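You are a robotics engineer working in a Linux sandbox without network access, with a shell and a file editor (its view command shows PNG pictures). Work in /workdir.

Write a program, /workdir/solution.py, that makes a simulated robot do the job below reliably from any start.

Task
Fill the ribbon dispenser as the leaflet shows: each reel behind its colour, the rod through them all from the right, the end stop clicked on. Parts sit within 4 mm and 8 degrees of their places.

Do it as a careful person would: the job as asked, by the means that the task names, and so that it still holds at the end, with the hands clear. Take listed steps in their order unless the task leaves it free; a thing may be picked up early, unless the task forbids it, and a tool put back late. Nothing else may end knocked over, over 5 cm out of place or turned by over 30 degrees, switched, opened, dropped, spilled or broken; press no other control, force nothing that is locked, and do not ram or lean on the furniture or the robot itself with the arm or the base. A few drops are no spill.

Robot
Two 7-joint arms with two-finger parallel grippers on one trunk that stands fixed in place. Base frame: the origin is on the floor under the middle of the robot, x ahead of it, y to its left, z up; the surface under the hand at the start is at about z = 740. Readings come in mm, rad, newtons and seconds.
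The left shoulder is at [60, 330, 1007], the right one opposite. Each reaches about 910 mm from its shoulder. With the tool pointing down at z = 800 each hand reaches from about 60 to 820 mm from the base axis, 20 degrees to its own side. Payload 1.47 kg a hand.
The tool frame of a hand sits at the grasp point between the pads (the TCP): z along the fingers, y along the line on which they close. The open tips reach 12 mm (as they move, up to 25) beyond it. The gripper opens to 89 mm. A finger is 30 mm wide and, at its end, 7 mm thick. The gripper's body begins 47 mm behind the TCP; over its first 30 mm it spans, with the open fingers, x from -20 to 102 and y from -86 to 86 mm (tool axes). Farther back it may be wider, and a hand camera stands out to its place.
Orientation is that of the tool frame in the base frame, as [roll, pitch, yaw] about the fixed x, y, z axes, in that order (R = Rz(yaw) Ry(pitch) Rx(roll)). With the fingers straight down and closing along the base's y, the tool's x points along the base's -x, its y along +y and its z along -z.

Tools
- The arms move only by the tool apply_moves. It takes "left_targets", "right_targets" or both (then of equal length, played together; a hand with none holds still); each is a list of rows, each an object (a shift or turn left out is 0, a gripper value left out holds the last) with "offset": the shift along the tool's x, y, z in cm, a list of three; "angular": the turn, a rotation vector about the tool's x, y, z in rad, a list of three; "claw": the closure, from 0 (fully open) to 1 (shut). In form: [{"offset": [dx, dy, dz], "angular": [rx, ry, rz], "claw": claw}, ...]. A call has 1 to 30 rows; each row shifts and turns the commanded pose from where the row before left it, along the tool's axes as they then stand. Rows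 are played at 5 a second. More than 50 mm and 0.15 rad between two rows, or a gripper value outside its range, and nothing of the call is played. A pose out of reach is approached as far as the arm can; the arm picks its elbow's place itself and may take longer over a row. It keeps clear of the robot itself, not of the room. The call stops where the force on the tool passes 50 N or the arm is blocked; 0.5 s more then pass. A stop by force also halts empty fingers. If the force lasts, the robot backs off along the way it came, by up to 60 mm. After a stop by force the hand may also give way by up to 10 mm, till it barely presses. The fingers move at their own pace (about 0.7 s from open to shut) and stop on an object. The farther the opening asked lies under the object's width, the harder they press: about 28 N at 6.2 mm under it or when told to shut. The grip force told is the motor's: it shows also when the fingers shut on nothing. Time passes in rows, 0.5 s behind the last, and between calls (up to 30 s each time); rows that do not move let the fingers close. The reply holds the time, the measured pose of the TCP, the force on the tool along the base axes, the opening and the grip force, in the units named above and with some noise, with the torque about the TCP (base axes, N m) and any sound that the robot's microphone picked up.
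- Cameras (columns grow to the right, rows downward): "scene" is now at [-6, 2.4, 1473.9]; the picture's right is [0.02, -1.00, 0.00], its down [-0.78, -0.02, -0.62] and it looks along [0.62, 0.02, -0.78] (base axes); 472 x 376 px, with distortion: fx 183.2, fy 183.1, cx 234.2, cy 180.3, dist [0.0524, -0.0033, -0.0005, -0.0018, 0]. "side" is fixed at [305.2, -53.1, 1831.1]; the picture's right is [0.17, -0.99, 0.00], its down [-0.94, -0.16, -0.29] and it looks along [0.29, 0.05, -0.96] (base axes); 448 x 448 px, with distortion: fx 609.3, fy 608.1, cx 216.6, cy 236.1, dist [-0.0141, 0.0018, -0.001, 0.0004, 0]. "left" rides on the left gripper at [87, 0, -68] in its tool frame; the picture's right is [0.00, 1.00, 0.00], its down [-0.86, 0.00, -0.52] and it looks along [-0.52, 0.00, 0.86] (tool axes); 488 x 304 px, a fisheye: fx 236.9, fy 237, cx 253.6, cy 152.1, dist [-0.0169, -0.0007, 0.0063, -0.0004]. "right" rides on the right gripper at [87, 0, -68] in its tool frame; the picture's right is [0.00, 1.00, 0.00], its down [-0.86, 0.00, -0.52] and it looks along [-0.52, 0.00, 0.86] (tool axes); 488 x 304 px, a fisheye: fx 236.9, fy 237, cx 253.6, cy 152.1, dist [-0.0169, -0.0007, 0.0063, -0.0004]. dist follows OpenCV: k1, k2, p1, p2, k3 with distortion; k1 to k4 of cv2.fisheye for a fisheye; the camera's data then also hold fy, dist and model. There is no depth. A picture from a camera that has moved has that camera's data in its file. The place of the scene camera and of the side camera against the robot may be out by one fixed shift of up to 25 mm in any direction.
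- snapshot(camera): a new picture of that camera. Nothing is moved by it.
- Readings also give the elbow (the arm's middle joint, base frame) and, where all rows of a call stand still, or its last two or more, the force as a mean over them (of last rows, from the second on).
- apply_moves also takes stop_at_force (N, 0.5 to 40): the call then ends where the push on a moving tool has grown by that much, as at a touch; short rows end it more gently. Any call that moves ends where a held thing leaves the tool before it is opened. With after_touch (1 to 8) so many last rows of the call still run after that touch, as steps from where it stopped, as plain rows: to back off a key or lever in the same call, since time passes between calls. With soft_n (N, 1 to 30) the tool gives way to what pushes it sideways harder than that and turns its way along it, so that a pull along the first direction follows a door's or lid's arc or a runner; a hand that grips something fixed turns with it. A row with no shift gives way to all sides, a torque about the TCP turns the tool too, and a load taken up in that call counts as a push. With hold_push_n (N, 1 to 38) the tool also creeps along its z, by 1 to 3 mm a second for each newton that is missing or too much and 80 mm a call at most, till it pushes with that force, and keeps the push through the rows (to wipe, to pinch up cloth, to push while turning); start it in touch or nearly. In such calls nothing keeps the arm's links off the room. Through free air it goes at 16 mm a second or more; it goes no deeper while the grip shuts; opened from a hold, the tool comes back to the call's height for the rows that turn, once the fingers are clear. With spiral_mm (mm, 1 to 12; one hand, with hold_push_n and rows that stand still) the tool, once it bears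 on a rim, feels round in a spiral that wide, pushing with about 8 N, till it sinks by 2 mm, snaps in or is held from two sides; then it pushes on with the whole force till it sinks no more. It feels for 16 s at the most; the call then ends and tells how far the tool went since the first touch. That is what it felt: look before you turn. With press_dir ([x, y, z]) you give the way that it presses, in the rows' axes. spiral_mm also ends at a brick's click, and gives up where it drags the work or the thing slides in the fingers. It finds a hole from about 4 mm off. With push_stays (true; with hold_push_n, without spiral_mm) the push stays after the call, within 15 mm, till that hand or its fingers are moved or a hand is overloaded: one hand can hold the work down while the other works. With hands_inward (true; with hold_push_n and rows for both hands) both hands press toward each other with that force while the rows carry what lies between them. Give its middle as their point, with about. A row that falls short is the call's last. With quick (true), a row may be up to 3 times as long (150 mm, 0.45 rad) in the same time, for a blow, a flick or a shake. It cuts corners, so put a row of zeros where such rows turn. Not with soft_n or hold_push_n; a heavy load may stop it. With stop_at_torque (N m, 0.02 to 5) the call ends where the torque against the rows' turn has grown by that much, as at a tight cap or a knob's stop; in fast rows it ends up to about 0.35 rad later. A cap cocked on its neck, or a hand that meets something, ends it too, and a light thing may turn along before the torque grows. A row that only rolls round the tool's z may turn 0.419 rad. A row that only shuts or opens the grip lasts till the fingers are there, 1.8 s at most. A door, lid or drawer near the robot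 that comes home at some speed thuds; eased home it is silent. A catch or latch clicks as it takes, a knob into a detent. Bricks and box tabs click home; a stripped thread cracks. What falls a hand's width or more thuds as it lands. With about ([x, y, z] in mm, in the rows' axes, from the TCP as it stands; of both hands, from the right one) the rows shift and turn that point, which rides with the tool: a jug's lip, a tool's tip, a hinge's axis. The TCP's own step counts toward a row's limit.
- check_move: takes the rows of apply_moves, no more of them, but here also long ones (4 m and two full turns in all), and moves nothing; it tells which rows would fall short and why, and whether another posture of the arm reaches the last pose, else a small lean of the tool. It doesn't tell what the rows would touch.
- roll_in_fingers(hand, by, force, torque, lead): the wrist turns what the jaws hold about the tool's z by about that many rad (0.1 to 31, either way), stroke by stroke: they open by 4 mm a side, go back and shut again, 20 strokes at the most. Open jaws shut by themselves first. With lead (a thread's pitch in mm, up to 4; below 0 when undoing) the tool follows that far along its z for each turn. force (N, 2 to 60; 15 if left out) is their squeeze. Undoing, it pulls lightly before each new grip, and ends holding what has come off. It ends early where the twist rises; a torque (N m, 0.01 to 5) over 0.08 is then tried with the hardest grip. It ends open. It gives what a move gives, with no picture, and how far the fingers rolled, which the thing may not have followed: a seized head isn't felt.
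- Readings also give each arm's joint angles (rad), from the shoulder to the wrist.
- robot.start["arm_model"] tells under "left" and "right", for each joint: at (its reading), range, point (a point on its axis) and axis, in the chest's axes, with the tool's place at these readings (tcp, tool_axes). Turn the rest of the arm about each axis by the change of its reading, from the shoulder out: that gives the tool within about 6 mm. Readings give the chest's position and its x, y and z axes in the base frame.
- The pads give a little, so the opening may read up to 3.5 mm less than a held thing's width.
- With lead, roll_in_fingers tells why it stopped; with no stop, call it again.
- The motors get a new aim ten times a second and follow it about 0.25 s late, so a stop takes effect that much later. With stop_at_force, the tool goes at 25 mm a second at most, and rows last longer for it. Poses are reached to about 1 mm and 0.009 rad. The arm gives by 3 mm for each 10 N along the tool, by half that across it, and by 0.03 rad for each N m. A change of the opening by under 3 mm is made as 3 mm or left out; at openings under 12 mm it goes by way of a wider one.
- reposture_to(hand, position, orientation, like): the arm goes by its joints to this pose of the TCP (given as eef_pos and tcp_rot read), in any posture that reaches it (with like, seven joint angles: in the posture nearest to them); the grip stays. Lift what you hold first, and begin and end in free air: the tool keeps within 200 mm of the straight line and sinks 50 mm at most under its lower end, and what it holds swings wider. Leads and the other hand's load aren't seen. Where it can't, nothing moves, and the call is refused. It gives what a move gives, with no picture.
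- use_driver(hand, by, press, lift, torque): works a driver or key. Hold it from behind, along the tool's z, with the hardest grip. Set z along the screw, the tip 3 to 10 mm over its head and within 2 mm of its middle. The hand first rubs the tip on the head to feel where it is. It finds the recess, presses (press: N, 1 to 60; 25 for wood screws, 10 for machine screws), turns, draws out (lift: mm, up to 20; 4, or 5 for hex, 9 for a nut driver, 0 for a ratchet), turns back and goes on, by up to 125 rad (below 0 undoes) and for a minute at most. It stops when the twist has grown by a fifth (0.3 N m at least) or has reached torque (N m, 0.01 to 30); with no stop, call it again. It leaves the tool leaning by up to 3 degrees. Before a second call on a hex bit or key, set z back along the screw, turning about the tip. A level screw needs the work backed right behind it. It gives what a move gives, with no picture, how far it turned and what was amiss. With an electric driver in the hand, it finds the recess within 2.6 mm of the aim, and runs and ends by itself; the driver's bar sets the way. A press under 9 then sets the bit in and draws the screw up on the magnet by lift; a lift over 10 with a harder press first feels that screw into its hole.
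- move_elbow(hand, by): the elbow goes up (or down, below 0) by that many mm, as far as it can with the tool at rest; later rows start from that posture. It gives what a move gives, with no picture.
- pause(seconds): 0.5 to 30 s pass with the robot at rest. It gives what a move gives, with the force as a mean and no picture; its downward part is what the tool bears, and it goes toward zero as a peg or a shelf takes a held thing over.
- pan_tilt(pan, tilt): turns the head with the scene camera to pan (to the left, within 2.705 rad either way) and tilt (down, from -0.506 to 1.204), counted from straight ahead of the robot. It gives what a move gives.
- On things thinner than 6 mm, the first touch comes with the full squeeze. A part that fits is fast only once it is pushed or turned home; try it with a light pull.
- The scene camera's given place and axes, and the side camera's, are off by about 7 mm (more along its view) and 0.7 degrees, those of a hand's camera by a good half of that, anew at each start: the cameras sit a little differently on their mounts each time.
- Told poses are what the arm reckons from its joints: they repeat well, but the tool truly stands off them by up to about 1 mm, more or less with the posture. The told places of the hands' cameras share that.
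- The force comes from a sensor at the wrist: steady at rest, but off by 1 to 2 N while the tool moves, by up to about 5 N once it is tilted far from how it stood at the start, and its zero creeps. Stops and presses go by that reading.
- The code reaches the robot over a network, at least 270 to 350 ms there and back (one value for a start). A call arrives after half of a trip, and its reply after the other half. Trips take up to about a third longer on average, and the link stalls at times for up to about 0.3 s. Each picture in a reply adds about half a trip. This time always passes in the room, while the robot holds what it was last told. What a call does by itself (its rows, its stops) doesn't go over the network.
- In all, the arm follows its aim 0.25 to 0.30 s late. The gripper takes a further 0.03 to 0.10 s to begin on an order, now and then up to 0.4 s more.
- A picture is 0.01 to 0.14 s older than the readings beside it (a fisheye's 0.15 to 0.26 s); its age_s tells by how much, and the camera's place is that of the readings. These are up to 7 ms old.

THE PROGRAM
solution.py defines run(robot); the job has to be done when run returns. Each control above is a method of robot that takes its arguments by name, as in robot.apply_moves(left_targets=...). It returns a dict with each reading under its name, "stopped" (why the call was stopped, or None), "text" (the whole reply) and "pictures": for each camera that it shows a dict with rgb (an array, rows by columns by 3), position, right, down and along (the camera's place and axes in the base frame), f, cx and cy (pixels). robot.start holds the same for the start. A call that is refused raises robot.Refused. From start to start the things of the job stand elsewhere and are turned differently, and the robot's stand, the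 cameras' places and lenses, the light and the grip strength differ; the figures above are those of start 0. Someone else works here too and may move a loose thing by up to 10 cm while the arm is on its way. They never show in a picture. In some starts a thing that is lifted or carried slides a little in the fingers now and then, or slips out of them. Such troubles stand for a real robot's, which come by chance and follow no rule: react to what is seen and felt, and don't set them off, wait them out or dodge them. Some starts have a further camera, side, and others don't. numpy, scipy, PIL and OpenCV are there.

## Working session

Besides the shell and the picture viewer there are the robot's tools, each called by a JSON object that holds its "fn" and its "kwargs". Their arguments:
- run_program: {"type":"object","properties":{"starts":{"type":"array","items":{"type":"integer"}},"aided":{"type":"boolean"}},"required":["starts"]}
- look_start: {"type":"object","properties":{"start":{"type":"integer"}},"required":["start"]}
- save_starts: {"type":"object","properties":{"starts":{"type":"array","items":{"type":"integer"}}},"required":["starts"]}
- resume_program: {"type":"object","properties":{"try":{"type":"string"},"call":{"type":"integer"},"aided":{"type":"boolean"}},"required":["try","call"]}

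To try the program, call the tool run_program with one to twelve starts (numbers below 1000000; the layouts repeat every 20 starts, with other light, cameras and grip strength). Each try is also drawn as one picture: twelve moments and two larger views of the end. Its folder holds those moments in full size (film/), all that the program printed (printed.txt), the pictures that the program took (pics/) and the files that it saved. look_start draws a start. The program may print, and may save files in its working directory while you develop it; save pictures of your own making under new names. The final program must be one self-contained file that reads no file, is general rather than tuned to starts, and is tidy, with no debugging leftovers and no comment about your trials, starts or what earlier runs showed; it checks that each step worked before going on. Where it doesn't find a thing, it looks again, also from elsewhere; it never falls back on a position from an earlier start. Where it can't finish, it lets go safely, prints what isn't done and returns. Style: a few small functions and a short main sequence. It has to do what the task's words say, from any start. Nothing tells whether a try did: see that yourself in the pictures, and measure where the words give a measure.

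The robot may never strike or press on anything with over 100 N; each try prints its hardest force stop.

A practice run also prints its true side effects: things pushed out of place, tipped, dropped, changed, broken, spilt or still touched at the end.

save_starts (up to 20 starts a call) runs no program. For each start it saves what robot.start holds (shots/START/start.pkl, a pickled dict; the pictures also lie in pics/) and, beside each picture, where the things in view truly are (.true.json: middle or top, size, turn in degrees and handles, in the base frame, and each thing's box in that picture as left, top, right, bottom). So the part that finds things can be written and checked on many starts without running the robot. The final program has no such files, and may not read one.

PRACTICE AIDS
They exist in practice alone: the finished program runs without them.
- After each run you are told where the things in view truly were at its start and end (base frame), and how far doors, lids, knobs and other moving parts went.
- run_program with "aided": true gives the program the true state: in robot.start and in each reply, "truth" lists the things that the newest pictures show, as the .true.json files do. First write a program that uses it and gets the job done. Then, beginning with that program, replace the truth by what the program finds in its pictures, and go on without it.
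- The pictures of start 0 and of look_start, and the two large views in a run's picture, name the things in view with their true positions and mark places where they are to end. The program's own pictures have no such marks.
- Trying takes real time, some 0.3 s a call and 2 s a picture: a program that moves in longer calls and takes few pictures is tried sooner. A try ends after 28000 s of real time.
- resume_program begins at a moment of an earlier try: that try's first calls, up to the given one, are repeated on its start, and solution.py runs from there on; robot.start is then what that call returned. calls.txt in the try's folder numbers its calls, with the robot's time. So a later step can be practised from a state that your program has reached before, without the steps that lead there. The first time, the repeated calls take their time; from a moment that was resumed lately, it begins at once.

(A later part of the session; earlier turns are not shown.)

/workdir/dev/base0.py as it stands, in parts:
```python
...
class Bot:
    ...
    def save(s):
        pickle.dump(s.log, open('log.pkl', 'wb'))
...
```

View /workdir/v/a.png

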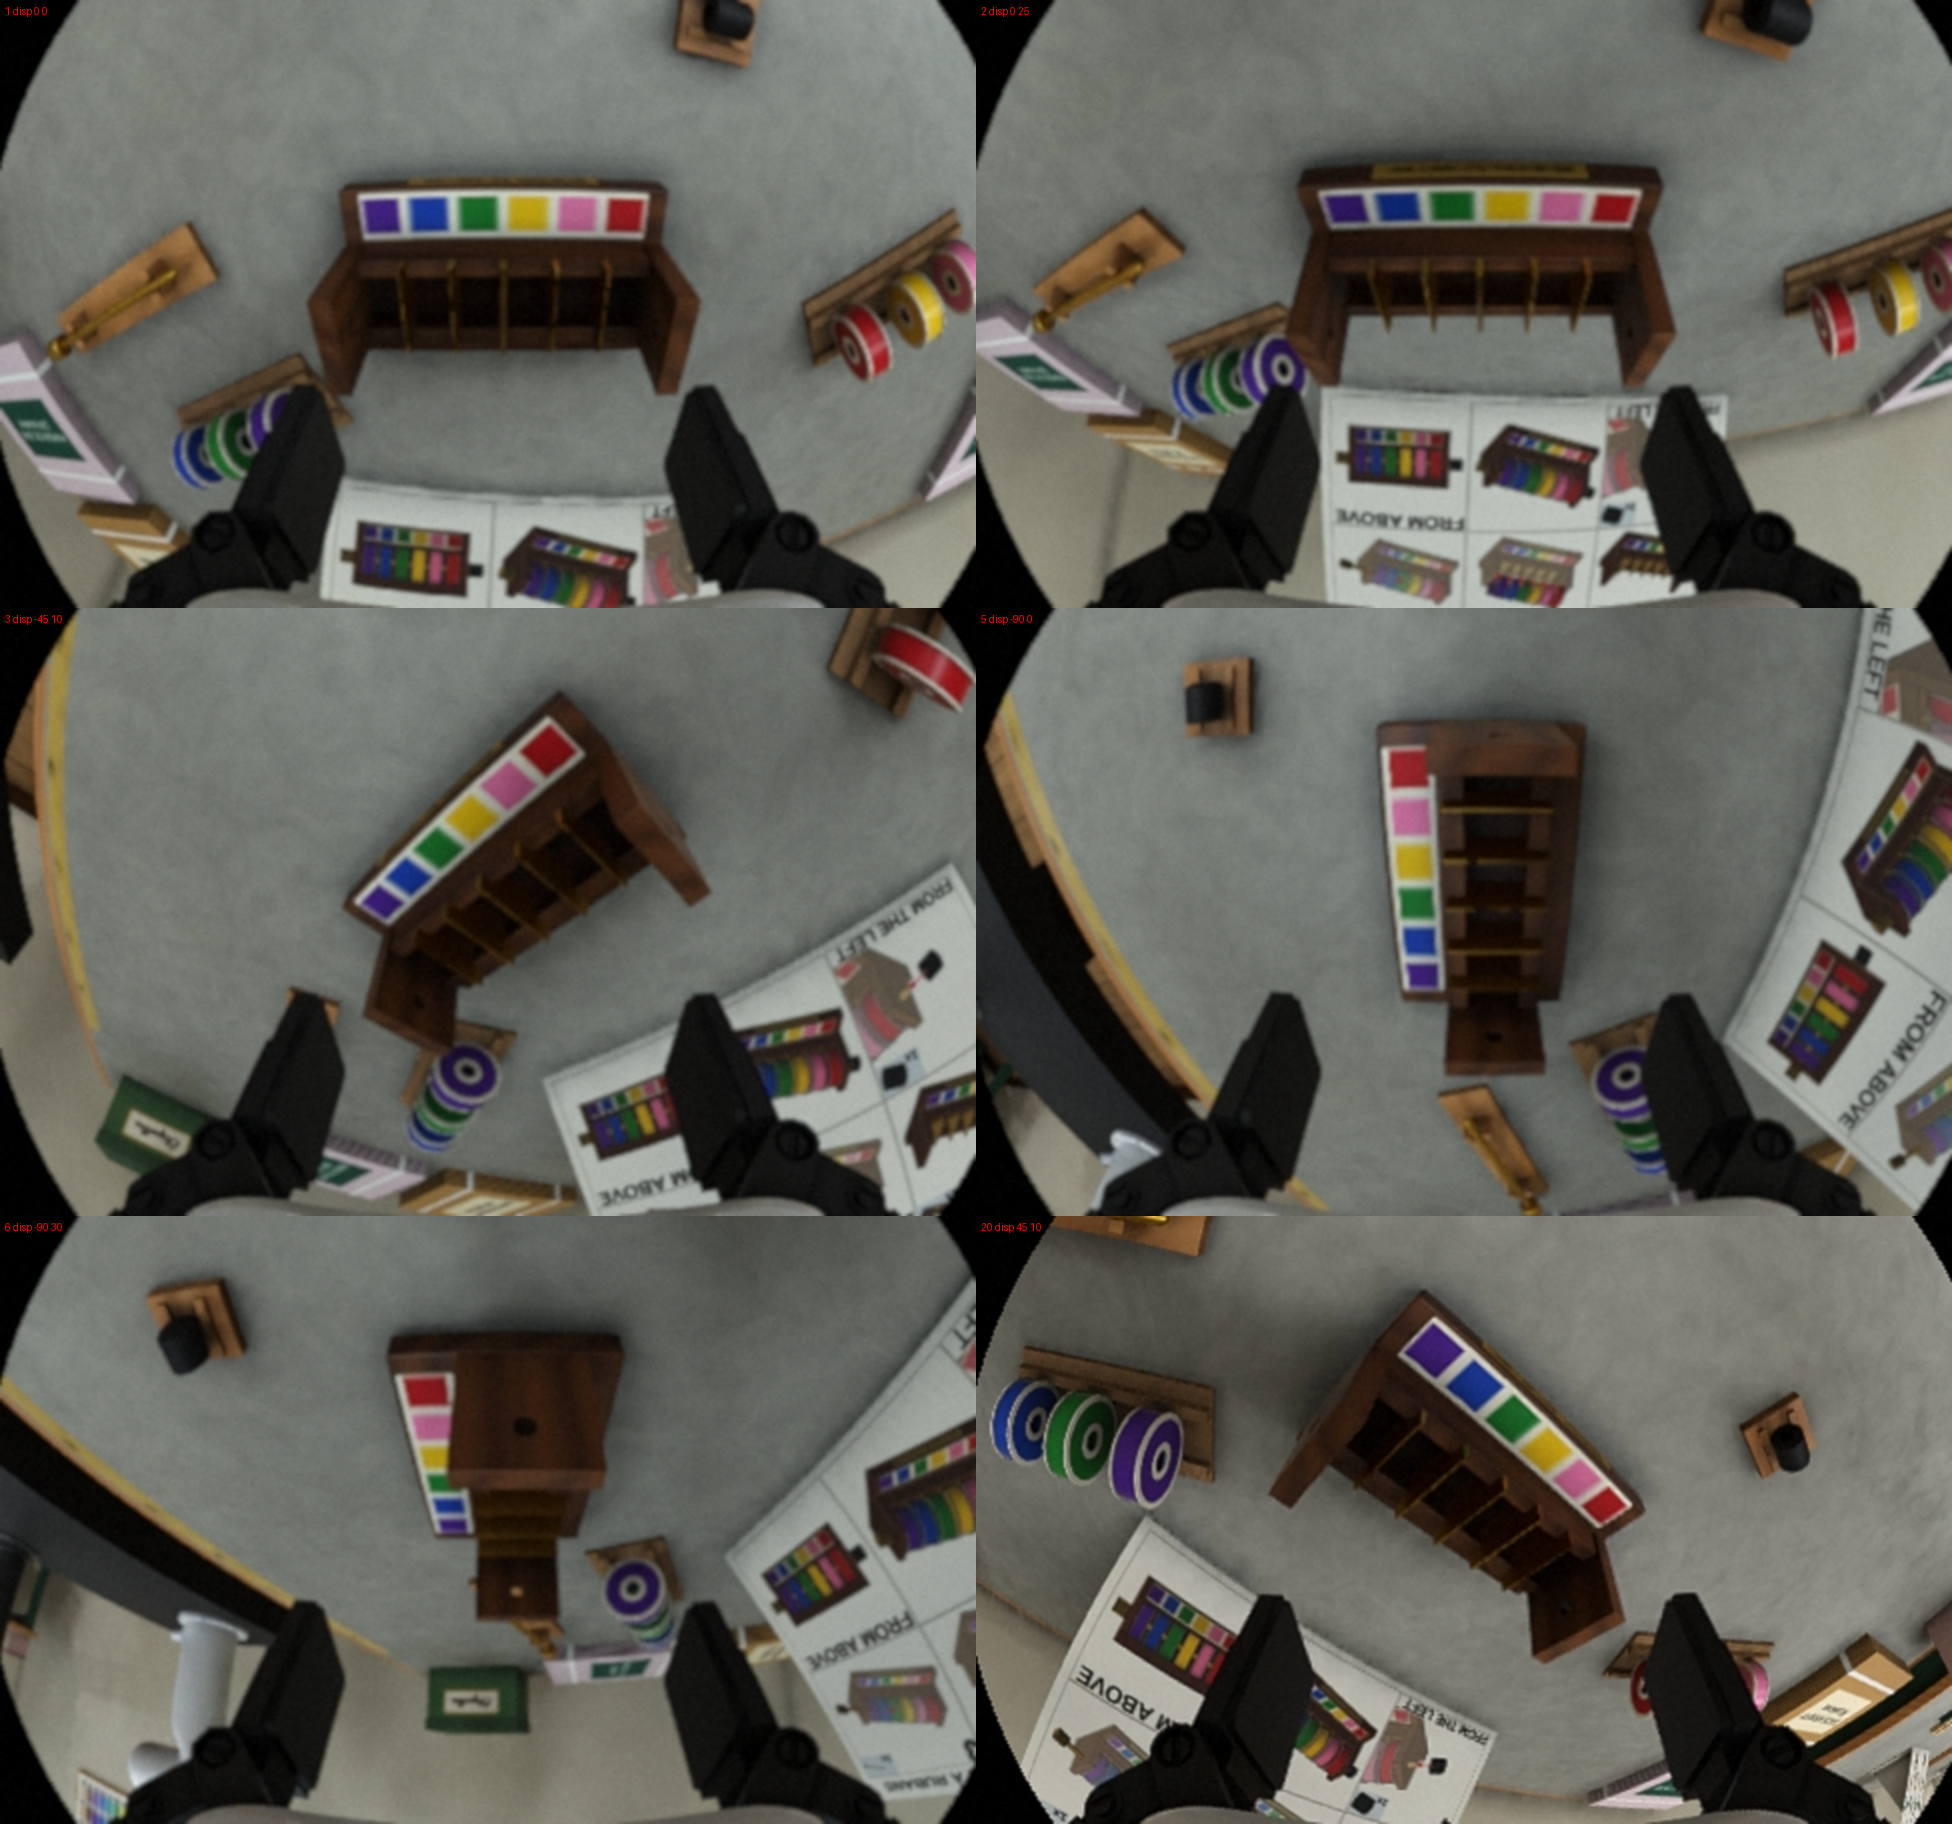

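View /workdir/v/b.png

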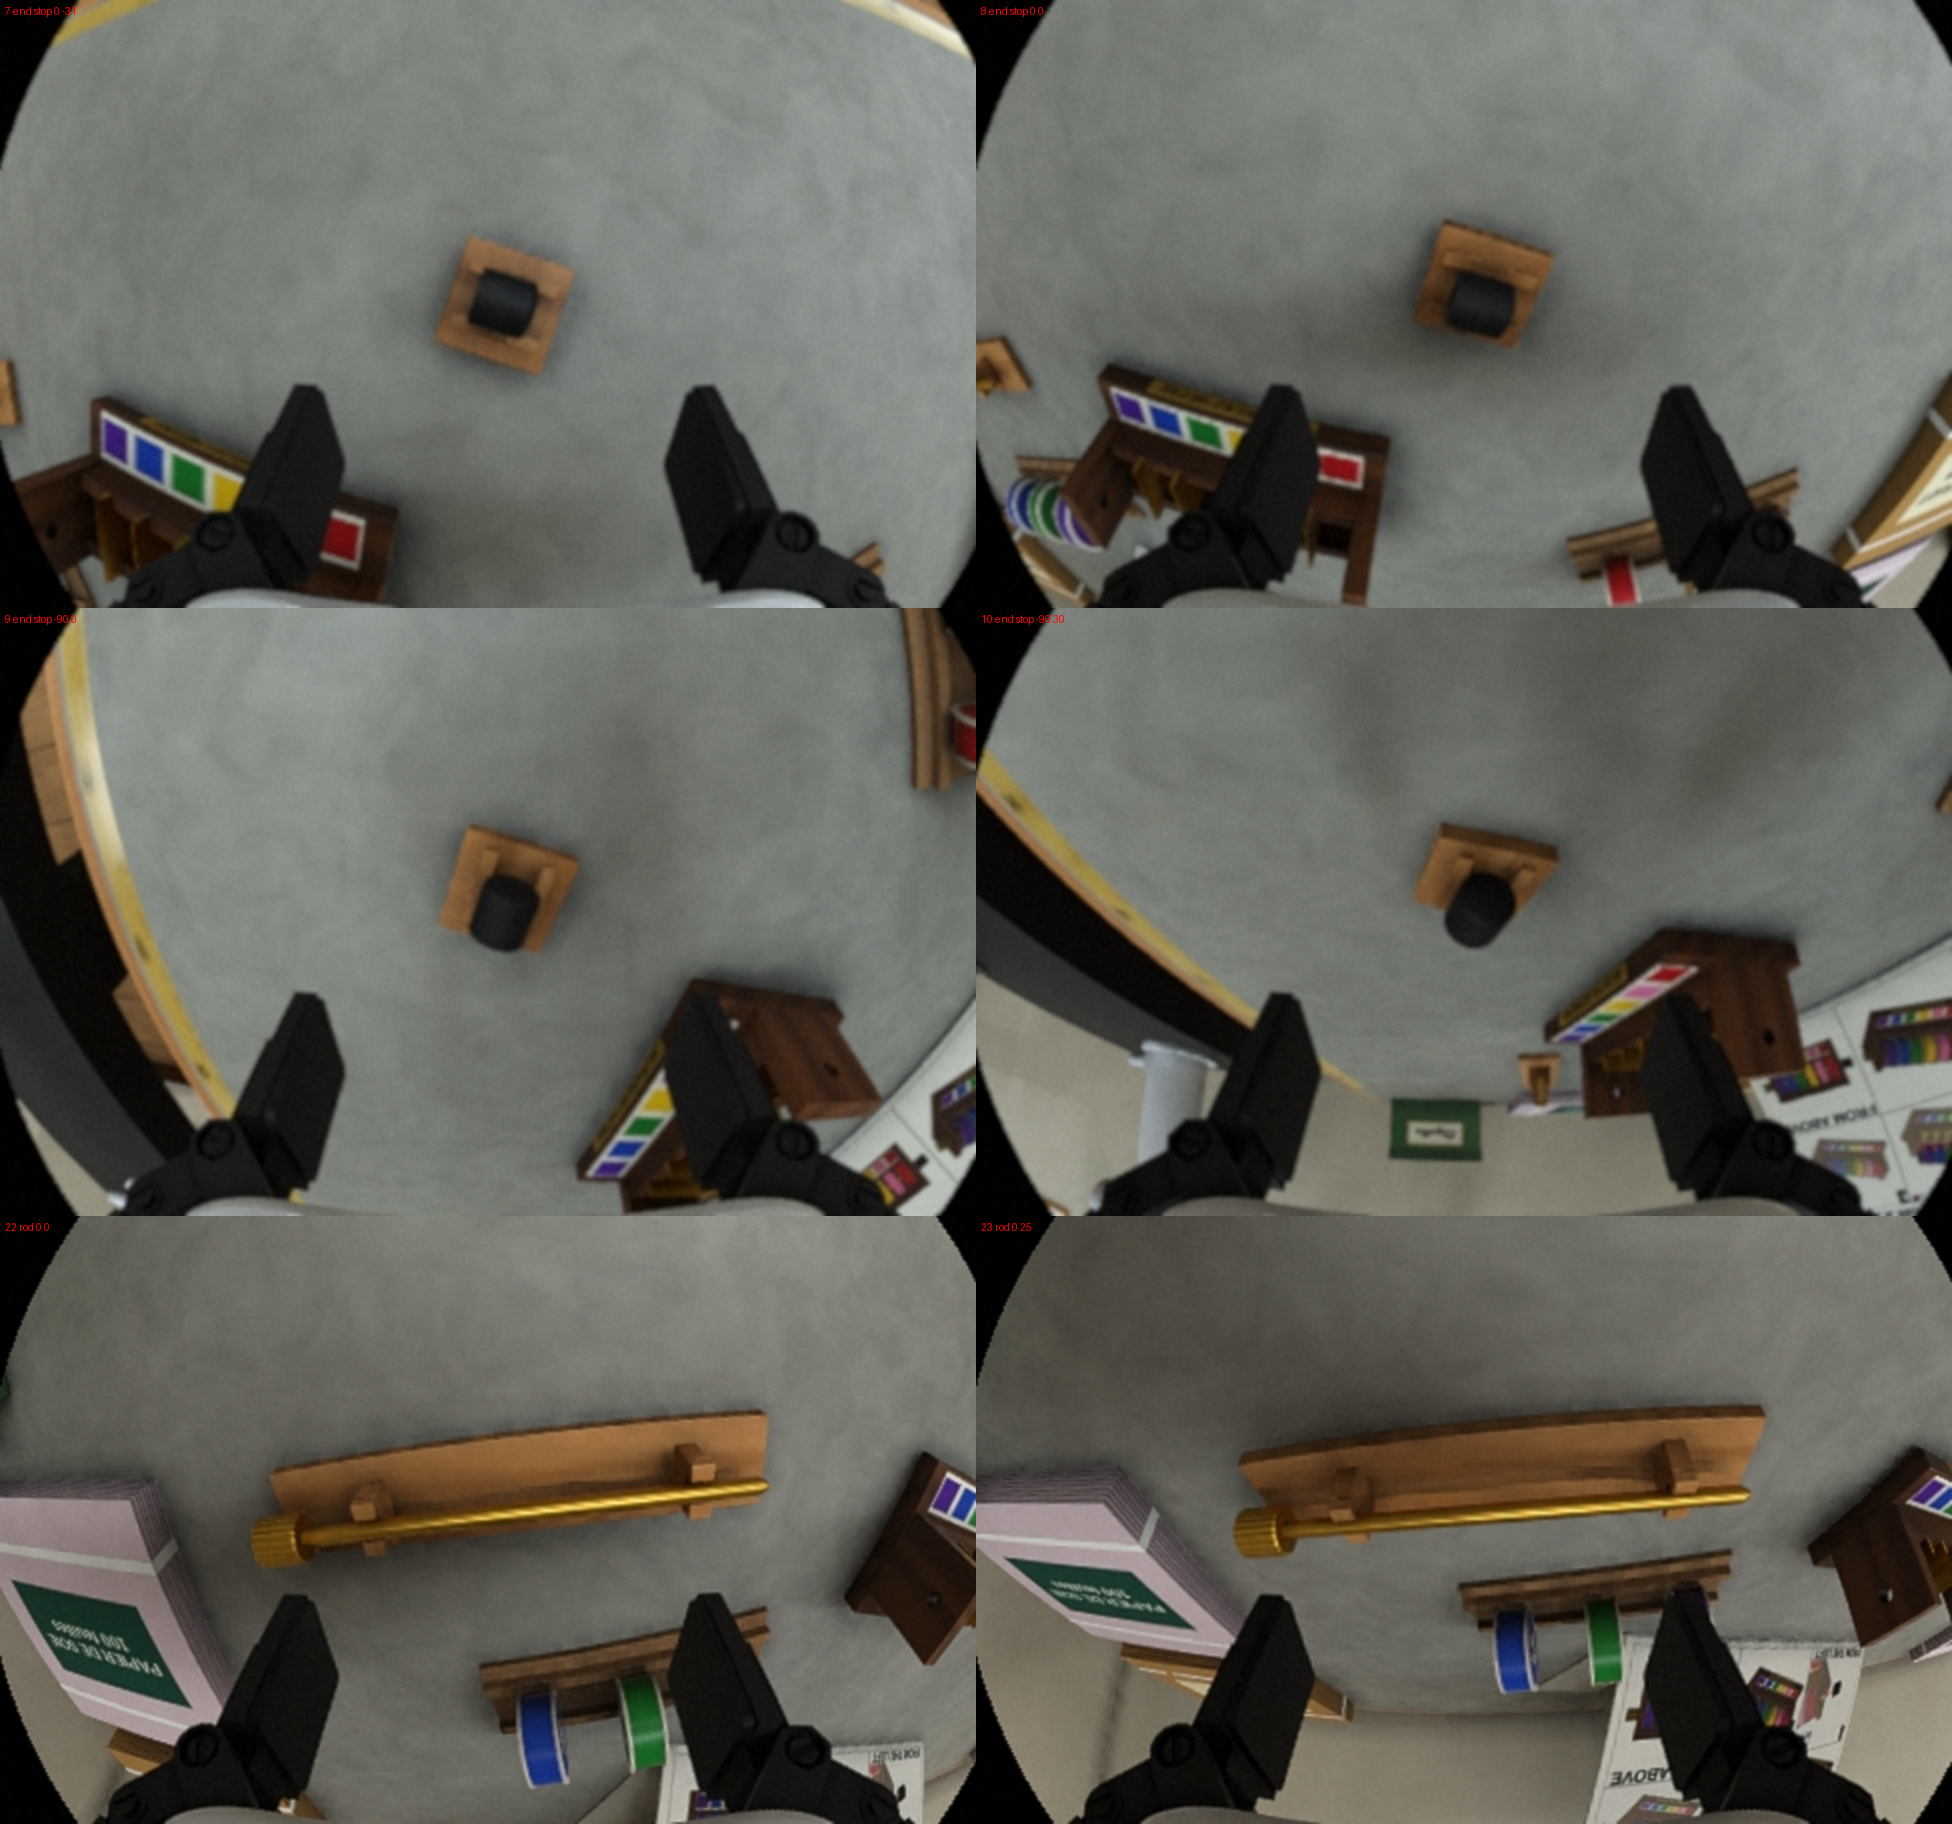

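```bash
cd /workdir/dev && cat > cam0.py <<'EOF'
import numpy as np, cv2, pickle
from scipy.spatial.transform import Rotation as Rot
from scipy.optimize import least_squares
from scipy import ndimage as ndi
from PIL import Image, ImageDraw
class Cam:
    def __init__(s, pic, corr=None):
        s.pic=pic; s.rgb=pic['rgb']; s.p=np.array(pic['position'],float)
        R=np.column_stack([pic['right'],pic['down'],pic['along']]); u,_,vt=np.linalg.svd(R); s.R=u@vt
        if corr is not None:
            s.p=s.p+s.R@corr[:3]; s.R=s.R@Rot.from_rotvec(corr[3:]).as_matrix()
        s.f=np.array([pic['f'],pic['fy']]); s.c=np.array([pic['cx'],pic['cy']]); s.k=np.array(pic['dist'])
    def proj(s,P):
        q=(np.asarray(P,float)-s.p)@s.R; r=np.hypot(q[...,0],q[...,1])+1e-9; t=np.arctan2(r,q[...,2]); t2=t*t; k=s.k
        td=t*(1+t2*(k[0]+t2*(k[1]+t2*(k[2]+t2*k[3]))))
        return q[...,:2]*(td/r)[...,None]*s.f+s.c
    def ray(s,uv):
        m=(np.asarray(uv,float)-s.c)/s.f; td=np.linalg.norm(m,axis=-1)+1e-9; t=td.copy(); k=s.k
        for _ in range(8):
            t2=t*t; t=td/(1+t2*(k[0]+t2*(k[1]+t2*(k[2]+t2*k[3]))))
        return np.concatenate([m*(np.sin(t)/td)[...,None],np.cos(t)[...,None]],-1)@s.R.T
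    def onz(s,uv,z):
        d=s.ray(uv); return s.p+d*((z-s.p[2])/d[...,2])[...,None]
def sample(img,uv):
    uv=np.asarray(uv,np.float32); sh=uv.shape[:-1]
    out=np.stack([ndi.map_coordinates(img[...,c].astype(np.float32),[uv[...,1].ravel(),uv[...,0].ravel()],order=1,mode='nearest') for c in range(img.shape[2])],-1)
    return out.reshape(sh+(img.shape[2],))
def frame(x,y,z,yaw):
    return np.array([x,y,z],float),Rot.from_euler('z',yaw).as_matrix()
EOF
cat > m1.py <<'EOF'
from cam0 import *
L=pickle.load(open('../runs/002_start7/log.pkl','rb'))
def squares(x0):
    X,Y,yaw,z,off,pitch,w,h=x0
    o,R=frame(X,Y,z,yaw); P=[];N=[];K=[]
    for i in range(6):
        c=np.array([(i-2.5)*pitch,off,0])
        for n in ([1,0],[-1,0],[0,1],[0,-1]):
            for t in (-5,-2.5,0,2.5,5):
                P.append(c+[n[0]*w/2+abs(n[1])*t,n[1]*h/2+abs(n[0])*t,0]);N.append([n[0],n[1],0]);K.append(i)
    return np.array(P)@R.T+o,np.array(N)@R.T,np.array(K)
def measure(cam,P,N,rng):
    uv=cam.proj(P); d=cam.proj(P+N*0.1)-uv
    T=np.cross(N,[0,0,1]); t=cam.proj(P+T*0.1)-uv; n=np.column_stack([-t[:,1],t[:,0]]); n/=np.linalg.norm(n,axis=1)[:,None]; n*=np.sign((n*d).sum(1))[:,None]
    s=np.arange(-rng,rng+.01,.25)
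    img=cv2.GaussianBlur(cam.rgb.astype(np.float32),(0,0),0.6)
    pr=sample(img,uv[:,None]+n[:,None]*s[None,:,None]).min(-1)
    g=ndi.gaussian_filter1d(pr,2,axis=1,order=1)
    j=g[:,1:-1].argmax(1)+1; a,b,c=[g[np.arange(len(j)),j+k] for k in(-1,0,1)]
    off=s[j]+.25*.5*(a-c)/np.minimum(a-2*b+c,-1e-6)
    return uv+n*np.clip(off,-rng,rng)[:,None],n,b>2
idx=[0,1,2,3,4,5,20,21]
idx=[0,1,2,3,4,5]
x=np.array([633,-4,np.radians(-103),752,-38,25.5,19,18]); corr=np.zeros(6)
# blob init
import colorsys
def blobs(cam,x):
    P,N,K=squares(x); out=[]
    hsv=cv2.cvtColor(cam.rgb,cv2.COLOR_RGB2HSV)
    for i,(h0,h1) in [(2,(20,32)),(3,(50,80)),(4,(105,118))]:
        m=((hsv[...,0]>=h0)&(hsv[...,0]<=h1)&(hsv[...,1]>140)&(hsv[...,2]>(130 if i==2 else 60))).astype(np.uint8)
        n,lab,st,ce=cv2.connectedComponentsWithStats(m); u=cam.proj(P[K==i].mean(0))
        d=np.linalg.norm(ce-u,axis=1)+1000*(st[:,4]<40); d[0]=1e4; out.append((i,ce[d.argmin()]))
    return out
B={i:blobs(Cam(L[i]['pic']),x) for i in idx}
def r0(v):
    xx=x.copy(); xx[[0,1,2,3]]=v[:4]; P,N,K=squares(xx)
    return np.concatenate([Cam(L[i]['pic'],v[4:]).proj(P[K==k].mean(0))-u for i in idx for k,u in B[i]]+[v[4:7]/10,v[7:]/0.02])
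s=least_squares(r0,np.r_[x[:4],corr]); x[:4]=s.x[:4]; corr=s.x[4:]; print(s.x.round(3),np.abs(s.fun).max())
for it,rng in enumerate([3,2,2,2]):
    P,N,K=squares(x); M={i:measure(Cam(L[i]['pic'],corr),P,N,rng) for i in idx}
    def res(v):
        xx=np.r_[v[:4],x[4],v[4:7]]; P,N,K=squares(xx); o=[]
        for i in idx:
            u,n,ok=M[i]; o.append(((Cam(L[i]['pic'],v[7:]).proj(P)-u)*n).sum(1)[ok])
        return np.concatenate(o)
    s=least_squares(res,np.r_[x[:4],x[5:],corr],loss='soft_l1',f_scale=0.3,x_scale='jac')
    x=np.r_[s.x[:4],x[4],s.x[4:7]]; corr=s.x[7:]
    print(x.round(2),np.degrees(x[2]).round(2),corr[:3].round(2),np.degrees(corr[3:]).round(2),np.median(np.abs(s.fun)),len(s.fun))
C=np.linalg.inv(s.jac.T@s.jac)*0.2**2; print(np.sqrt(np.diag(C)).round(4))
pickle.dump((x,corr),open('m1.pkl','wb'))
for i in idx:
    u,n,ok=M[i]; P,N,K=squares(x); r=((Cam(L[i]['pic'],corr).proj(P)-u)*n).sum(1); print(i,np.median(np.abs(r[ok])).round(2), np.linalg.lstsq(n[ok],r[ok],rcond=None)[0].round(2))
EOF
python3 m1.py
```

```text
[ 5.84312e+02  3.86020e+01 -1.64200e+00  6.78650e+02  8.85550e+01
 -5.96780e+01 -1.82303e+02 -6.10000e-02 -1.98000e-01  3.30000e-01] 224.34445075414303
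[591.7   31.1   -1.67 689.99 -38.    23.12  14.84  18.08] -95.51 [  56.87  -56.41 -154.34] [-3.69 -8.09 19.69] 1.3263955097207072 254
[592.71  30.65  -1.7  687.07 -38.    23.19  13.5   19.32] -97.63 [  50.02  -64.26 -151.29] [-4.41 -6.99 21.05] 0.6944377313284809 220
[593.08  30.83  -1.73 683.15 -38.    23.52  12.75  20.87] -99.28 [  45.05  -70.53 -151.77] [-4.84 -6.13 22.13] 0.7034791065900656 236
[593.43  30.73  -1.76 683.88 -38.    23.49  12.37  21.69] -100.63 [  43.14  -69.2  -151.54] [-4.67 -5.86 22.7 ] 0.6989728196609732 241
[2.3950e-01 2.2360e-01 2.9000e-03 1.1902e+00 1.0490e-01 1.8980e-01
 2.0170e-01 1.3521e+00 2.9729e+00 1.6008e+00 5.1000e-03 3.6000e-03
 2.4000e-03]
0 0.38 [-0.26 -0.08]
1 0.75 [0.15 0.15]
2 0.97 [-0.29 -0.08]
3 0.66 [ 0.05 -0.17]
4 0.58 [ 0.02 -0.14]
5 0.93 [-0.04  0.65]
```

```bash
cd /workdir/dev && sed -i 's/1000\*(st\[:,4\]<40)/1000*(st[:,4]<90)/' m1.py && sed -i 's/^def r0(v):/print(B)\ndef r0(v):/; s/s=least_squares(r0,np.r_\[x\[:4\],corr\])/s=least_squares(r0,np.r_[x[:4],corr],loss="cauchy",f_scale=3)/' m1.py && python3 m1.py
```

```text
{0: [(2, array([131.24496644,  50.90044743])), (3, array([451., 296.])), (4, array([130.96428571, 210.        ]))], 1: [(2, array([263.5, 106.5])), (3, array([238.56756757, 106.44594595])), (4, array([214.03174603, 106.97619048]))], 2: [(2, array([264.89399293, 102.45229682])), (3, array([237.62085308, 102.48815166])), (4, array([210.7991453 , 103.08974359]))], 3: [(2, array([235.57931034, 104.94482759])), (3, array([218.84771574, 120.06091371])), (4, array([203.86702128, 134.05319149]))], 4: [(2, array([239.81325301, 170.03614458])), (3, array([239.8359375, 188.8046875])), (4, array([240.03921569, 207.39869281]))], 5: [(2, array([218.66135458, 126.5936255 ])), (3, array([220.        , 147.47560976])),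 (4, array([221.60606061, 166.36363636]))]}
[ 6.36031e+02 -6.07700e+00 -1.79200e+00  7.58795e+02 -3.54000e-01
  3.00000e-01 -6.98000e-01  1.00000e-03  8.00000e-03 -3.00000e-03] 306.70885781011833
[635.61  -5.93  -1.79 758.86 -38.    25.91  19.44  18.47] -102.56 [-1.54  0.77 -3.64] [ 0.11  0.7  -0.08] 0.21021237476285343 685
[635.61  -5.93  -1.79 758.87 -38.    25.91  19.44  18.47] -102.56 [-1.51  0.8  -3.65] [ 0.12  0.7  -0.08] 0.20903766435554347 685
[635.61  -5.93  -1.79 758.87 -38.    25.91  19.44  18.47] -102.56 [-1.51  0.8  -3.65] [ 0.12  0.7  -0.08] 0.2088207552540013 685
[635.61  -5.93  -1.79 758.87 -38.    25.91  19.44  18.47] -102.56 [-1.51  0.8  -3.65] [ 0.12  0.7  -0.08] 0.20880540211935505 685
[0.0354 0.0376 0.0006 0.1348 0.0224 0.042  0.0357 0.2147 0.4108 0.2355
 0.0013 0.0008 0.0005]
0 0.33 [-0.05 -0.06]
1 0.16 [0.05 0.06]
2 0.21 [-0.06  0.03]
3 0.21 [-0.01 -0.1 ]
4 0.15 [ 0.05 -0.03]
5 0.21 [-0.03  0.14]
```

```bash
cd /workdir/dev && cat > rect.py <<'EOF'
from cam0 import *
def rect(cam,o,ex,ey,xr,yr,sc=6,gain=1.0,gamma=1.0,grid=10,label=''):
    xs=np.arange(xr[0],xr[1],1/sc); ys=np.arange(yr[1],yr[0],-1/sc)
    X,Y=np.meshgrid(xs,ys); P=np.asarray(o)+X[...,None]*np.asarray(ex)+Y[...,None]*np.asarray(ey)
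    uv=cam.proj(P).astype(np.float32); im=cv2.remap(cam.rgb,uv[...,0],uv[...,1],cv2.INTER_CUBIC)
    im=(np.clip((im/255.*gain),0,1)**gamma*255).astype(np.uint8); I=Image.fromarray(im); d=ImageDraw.Draw(I)
    for x in range(int(np.ceil(xr[0]/grid))*grid,int(xr[1]),grid):
        d.text(((x-xr[0])*sc+2,0),str(x),fill=(0,255,255))
        for y in range(int(np.ceil(yr[0]/grid))*grid,int(yr[1])+1,grid):
            u,v=(x-xr[0])*sc,(yr[1]-y)*sc; d.line([u-3,v,u+3,v],fill=(0,255,255)); d.line([u,v-3,u,v+3],fill=(0,255,255))
    for y in range(int(np.ceil(yr[0]/grid))*grid,int(yr[1]),grid): d.text((0,(yr[1]-y)*sc),str(y),fill=(0,255,255))
    d.text((30,14),label,fill=(255,255,0))
    return I
def tile(ims,cols,name):
    w=max(i.width for i in ims); h=max(i.height for i in ims); W=Image.new('RGB',(w*cols,h*((len(ims)+cols-1)//cols)))
    for k,i in enumerate(ims): W.paste(i,((k%cols)*w,(k//cols)*h))
    W.save(name)
EOF
cat > m2.py <<'EOF'
from rect import *
L=pickle.load(open('../runs/002_start7/log.pkl','rb')); x,corr=pickle.load(open('m1.pkl','rb'))
o,R=frame(x[0],x[1],0,x[2]); o=o+R[:,1]*(-38+36); o[2]=x[3]-18.5
ex,ey,ez=R.T
C=lambda i:Cam(L[i]['pic'],corr)
tile([rect(C(6),o-88.5*ex,-ey,ez,(-60,60),(-5,90),5,1.5,.6,label='left face 6'),
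 rect(C(6),o-52*ex,-ey,ez,(-60,60),(-5,90),5,2.5,.6,label='div 6'),
 rect(C(5),o+78.5*ex,-ey,ez,(-60,60),(-5,90),5,2,.6,label='right inner 5'),
 rect(C(5),o+26*ex,-ey,ez,(-60,60),(-5,90),5,2.5,.6,label='div x=26, 5'),
 rect(C(3),o+52*ex,-ey,ez,(-60,60),(-5,90),5,2.5,.6,label='div x=52, 3'),
 rect(C(3),o+78.5*ex,-ey,ez,(-60,60),(-5,90),5,2.5,.6,label='right inner, 3')],3,'../v/a.png')
tile([rect(C(1),o+18*ez,ex,ey,(-100,100),(-60,60),4,2,.6,label='z18, 1'),rect(C(5),o+18*ez,ex,ey,(-100,100),(-60,60),4,2,.6,label='z18, 5'),
rect(C(1),o+80*ez,ex,ey,(-100,100),(-60,60),4,2,.6,label='z80, 1'),rect(C(4),o+80*ez,ex,ey,(-100,100),(-60,60),4,2,.6,label='z80, 4')],2,'../v/b.png')
EOF
python3 m2.py
```

```text
(no output)
```

View /workdir/v/a.png

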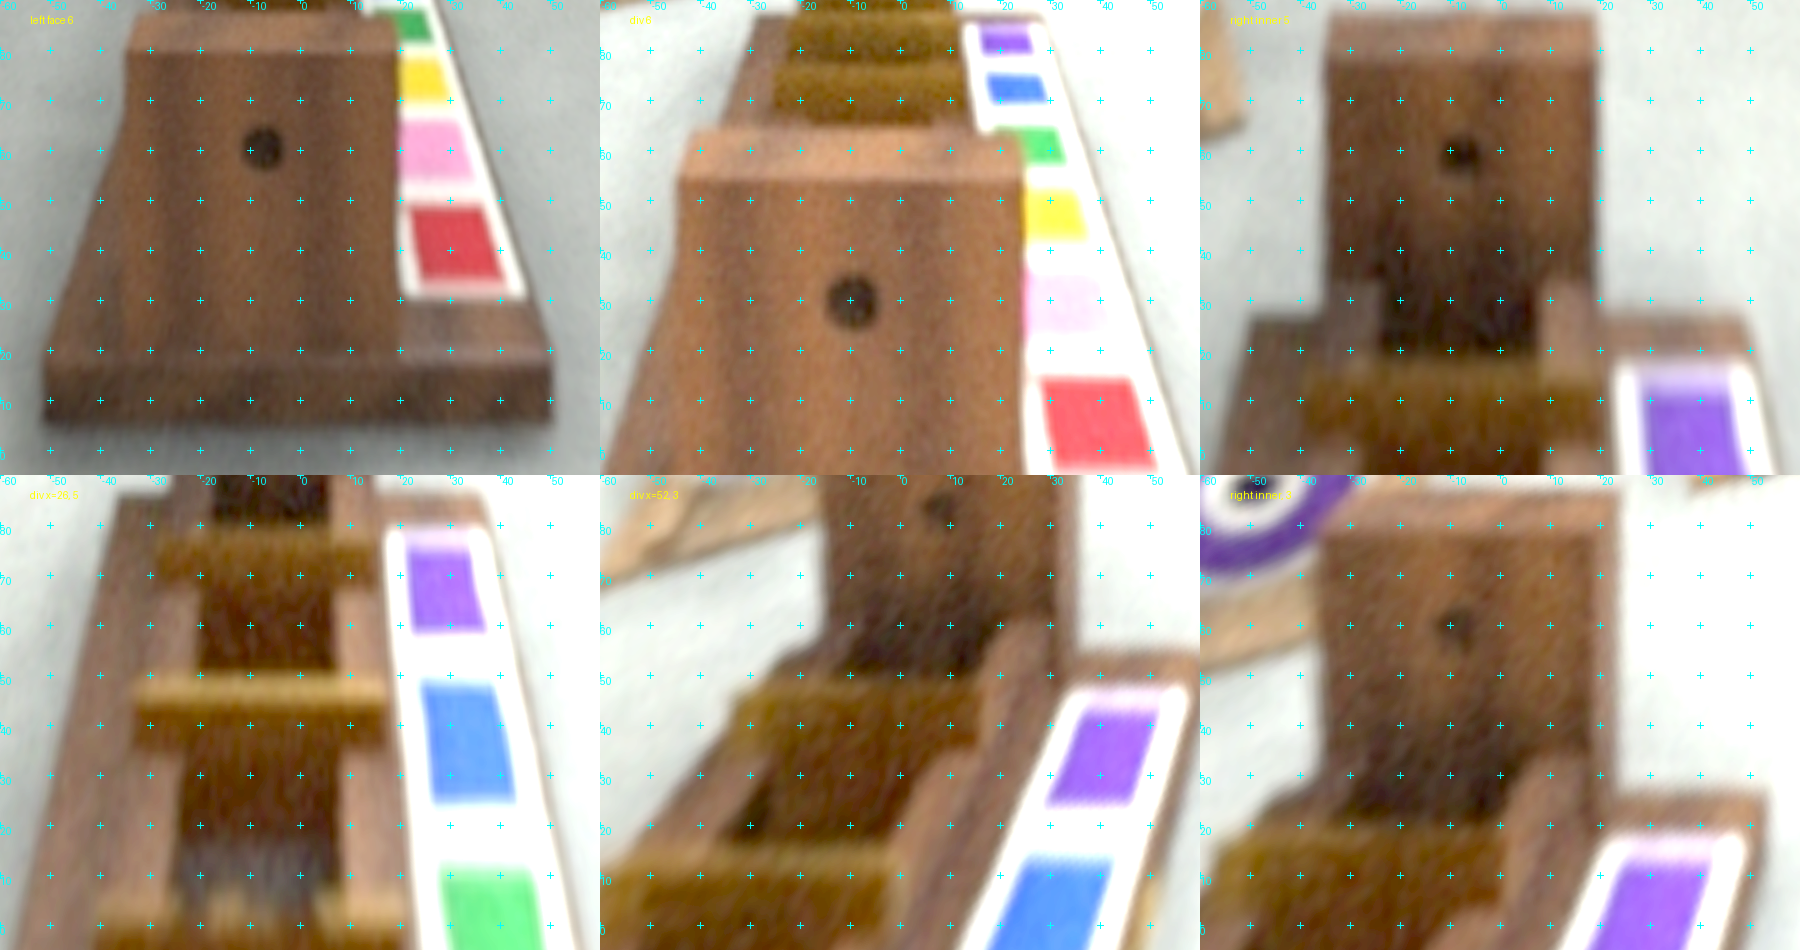

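View /workdir/v/b.png

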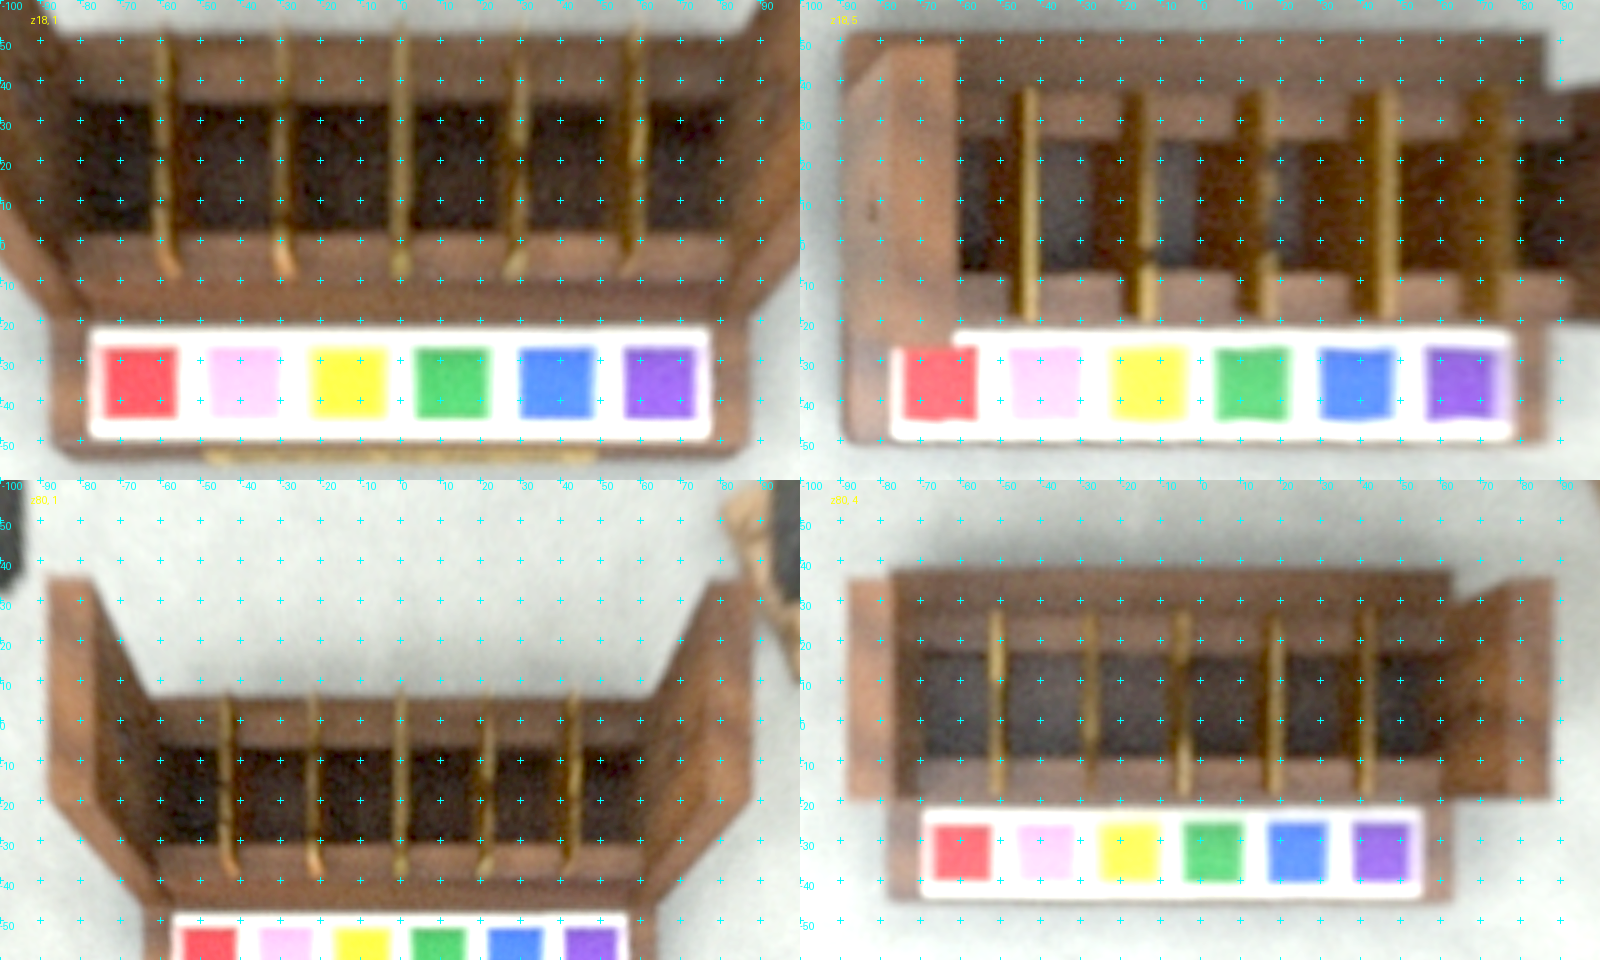

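```bash
cd /workdir/dev && cat > m3.py <<'EOF'
from rect import *
L=pickle.load(open('../runs/002_start7/log.pkl','rb')); x,corr=pickle.load(open('m1.pkl','rb'))
o,R=frame(589,-310,768,np.radians(97)); ex,ey,ez=R.T
C=lambda i:Cam(L[i]['pic'])
tile([rect(C(21),o,ex,ey,(-120,120),(-30,30),7,1.2,.8,label='21'),rect(C(22),o,ex,ey,(-120,120),(-30,30),7,1.2,.8,label='22')],1,'../v/a.png')
C=lambda i:Cam(L[i]['pic'],corr)
o,R=frame(513,138,759,np.radians(161-90)); ex,ey,ez=R.T
o2,R2=frame(731,237,775,np.radians(109)); fx,fy,fz=R2.T
o3,R3=frame(708,-182,775,np.radians(102)); gx,gy,gz=R3.T
tile([rect(C(7),o,ex,ey,(-35,35),(-35,35),7,2,.6,label='7'),rect(C(10),o+11*ex,ey,ez,(-35,35),(-35,35),7,2,.6,label='10'),rect(C(11),o-11*ex,ey,ez,(-35,35),(-35,35),7,2,.6,label='11'),
 rect(C(12),o2,fx,fy,(-35,35),(-35,35),7,1.2,.8,label='12'),rect(C(16),o2-10*fx,fy,fz,(-35,35),(-35,35),7,1.2,.8,label='16'),rect(Cam(L[20]['pic']),o3+10*gx,gy,gz,(-35,35),(-35,35),7,1.2,.8,label='20')],3,'../v/b.png')
EOF
python3 m3.py; cd ..; python3 -c "
import json,glob
seen=set()
for s in range(20):
    for f in glob.glob(f'shots/{s}/pics/*.true.json'):
        for t in json.load(open(f))['things']:
            k=(t['name'],tuple(t['size']))
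            if k not in seen: seen.add(k); print(s,t)
"
```

```text
0 {'name': 'ribbon dispenser', 'centre': [623.0, 28.0, 780.0], 'size': [177.0, 105.0, 80.0], 'yaw': -15.0, 'tilt': 0, 'foot_top_z': [740.0, 820.0], 'box': [154, 171, 246, 287]}
0 {'name': 'pink satin reel', 'centre': [655.0, 303.0, 775.0], 'size': [56.0, 56.0, 20.0], 'yaw': 58.0, 'tilt': 90, 'foot_top_z': [747.0, 803.0], 'box': [43, 172, 74, 202]}
0 {'name': 'yellow satin reel', 'centre': [626.0, 256.0, 775.0], 'size': [56.0, 56.0, 20.0], 'yaw': 58.0, 'tilt': 90, 'foot_top_z': [747.0, 803.0], 'box': [64, 190, 94, 221]}
0 {'name': 'red satin reel', 'centre': [597.0, 209.0, 775.0], 'size': [56.0, 56.0, 20.0], 'yaw': 58.0, 'tilt': 90, 'foot_top_z': [747.0, 803.0], 'box': [85, 209, 115, 240]}
0 {'name': 'purple satin reel', 'centre': [651.0, -145.0, 775.0], 'size': [56.0, 56.0, 20.0], 'yaw': 86.0, 'tilt': 90, 'foot_top_z': [747.0, 803.0], 'box': [288, 214, 307, 246]}
0 {'name': 'green satin reel', 'centre': [647.0, -200.0, 775.0], 'size': [56.0, 56.0, 20.0], 'yaw': 86.0, 'tilt': 90, 'foot_top_z': [747.0, 803.0], 'box': [318, 221, 336, 254]}
0 {'name': 'blue satin reel', 'centre': [643.0, -255.0, 775.0], 'size': [56.0, 56.0, 20.0], 'yaw': 86.0, 'tilt': 90, 'foot_top_z': [747.0, 803.0], 'box': [348, 228, 367, 261]}
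0 {'name': 'dispenser rod', 'centre': [418.0, -178.0, 768.0], 'size': [22.0, 22.0, 212.0], 'yaw': -14.0, 'tilt': 90, 'foot_top_z': [755.0, 781.0], 'box': [240, 335, 358, 394]}
0 {'name': 'end stop', 'centre': [464.0, 134.0, 759.0], 'size': [22.0, 22.0, 22.0], 'yaw': -178.0, 'tilt': 90, 'foot_top_z': [747.0, 771.0], 'box': [118, 298, 132, 312]}
0 {'name': 'notions box', 'centre': [330.0, -622.0, 800.0], 'size': [170.0, 115.0, 120.0], 'yaw': 180.0, 'tilt': 0, 'foot_top_z': [740.0, 860.0]}
0 {'name': 'tissue paper pack', 'centre': [595.0, -560.0, 752.0], 'size': [220.0, 240.0, 25.0], 'yaw': -93.0, 'tilt': 0, 'foot_top_z': [740.0, 765.0], 'box': [449, 318, 454, 356]}
0 {'name': 'cap rest', 'centre': [465.0, 134.0, 746.0], 'size': [44.0, 44.0, 12.0], 'yaw': -87.0, 'tilt': 0, 'foot_top_z': [740.0, 751.0], 'box': [112, 292, 141, 319]}
0 {'name': 'reel holder', 'centre': [626.0, 256.0, 746.0], 'size': [170.0, 70.0, 12.0], 'yaw': -122.0, 'tilt': 0, 'foot_top_z': [740.0, 752.0], 'box': [38, 170, 127, 254]}
1 {'name': 'rod rest', 'centre': [477.0, -285.0, 755.0], 'size': [220.0, 44.0, 30.0], 'yaw': -100.0, 'tilt': 0, 'foot_top_z': [740.0, 770.0], 'box': [216, 308, 294, 413]}
2 {'name': 'paper bag pack', 'centre': [645.0, 560.0, 755.0], 'size': [220.0, 240.0, 30.0], 'yaw': -88.0, 'tilt': 0, 'foot_top_z': [740.0, 770.0], 'box': [-20, 275, 19, 378]}
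4 {'name': 'leaflet', 'centre': [840.0, -80.0, 873.0], 'size': [420.0, 193.0, 265.0], 'yaw': -90.0, 'tilt': 0, 'foot_top_z': [740.0, 1005.0], 'box': [63, 41, 275, 267]}
```

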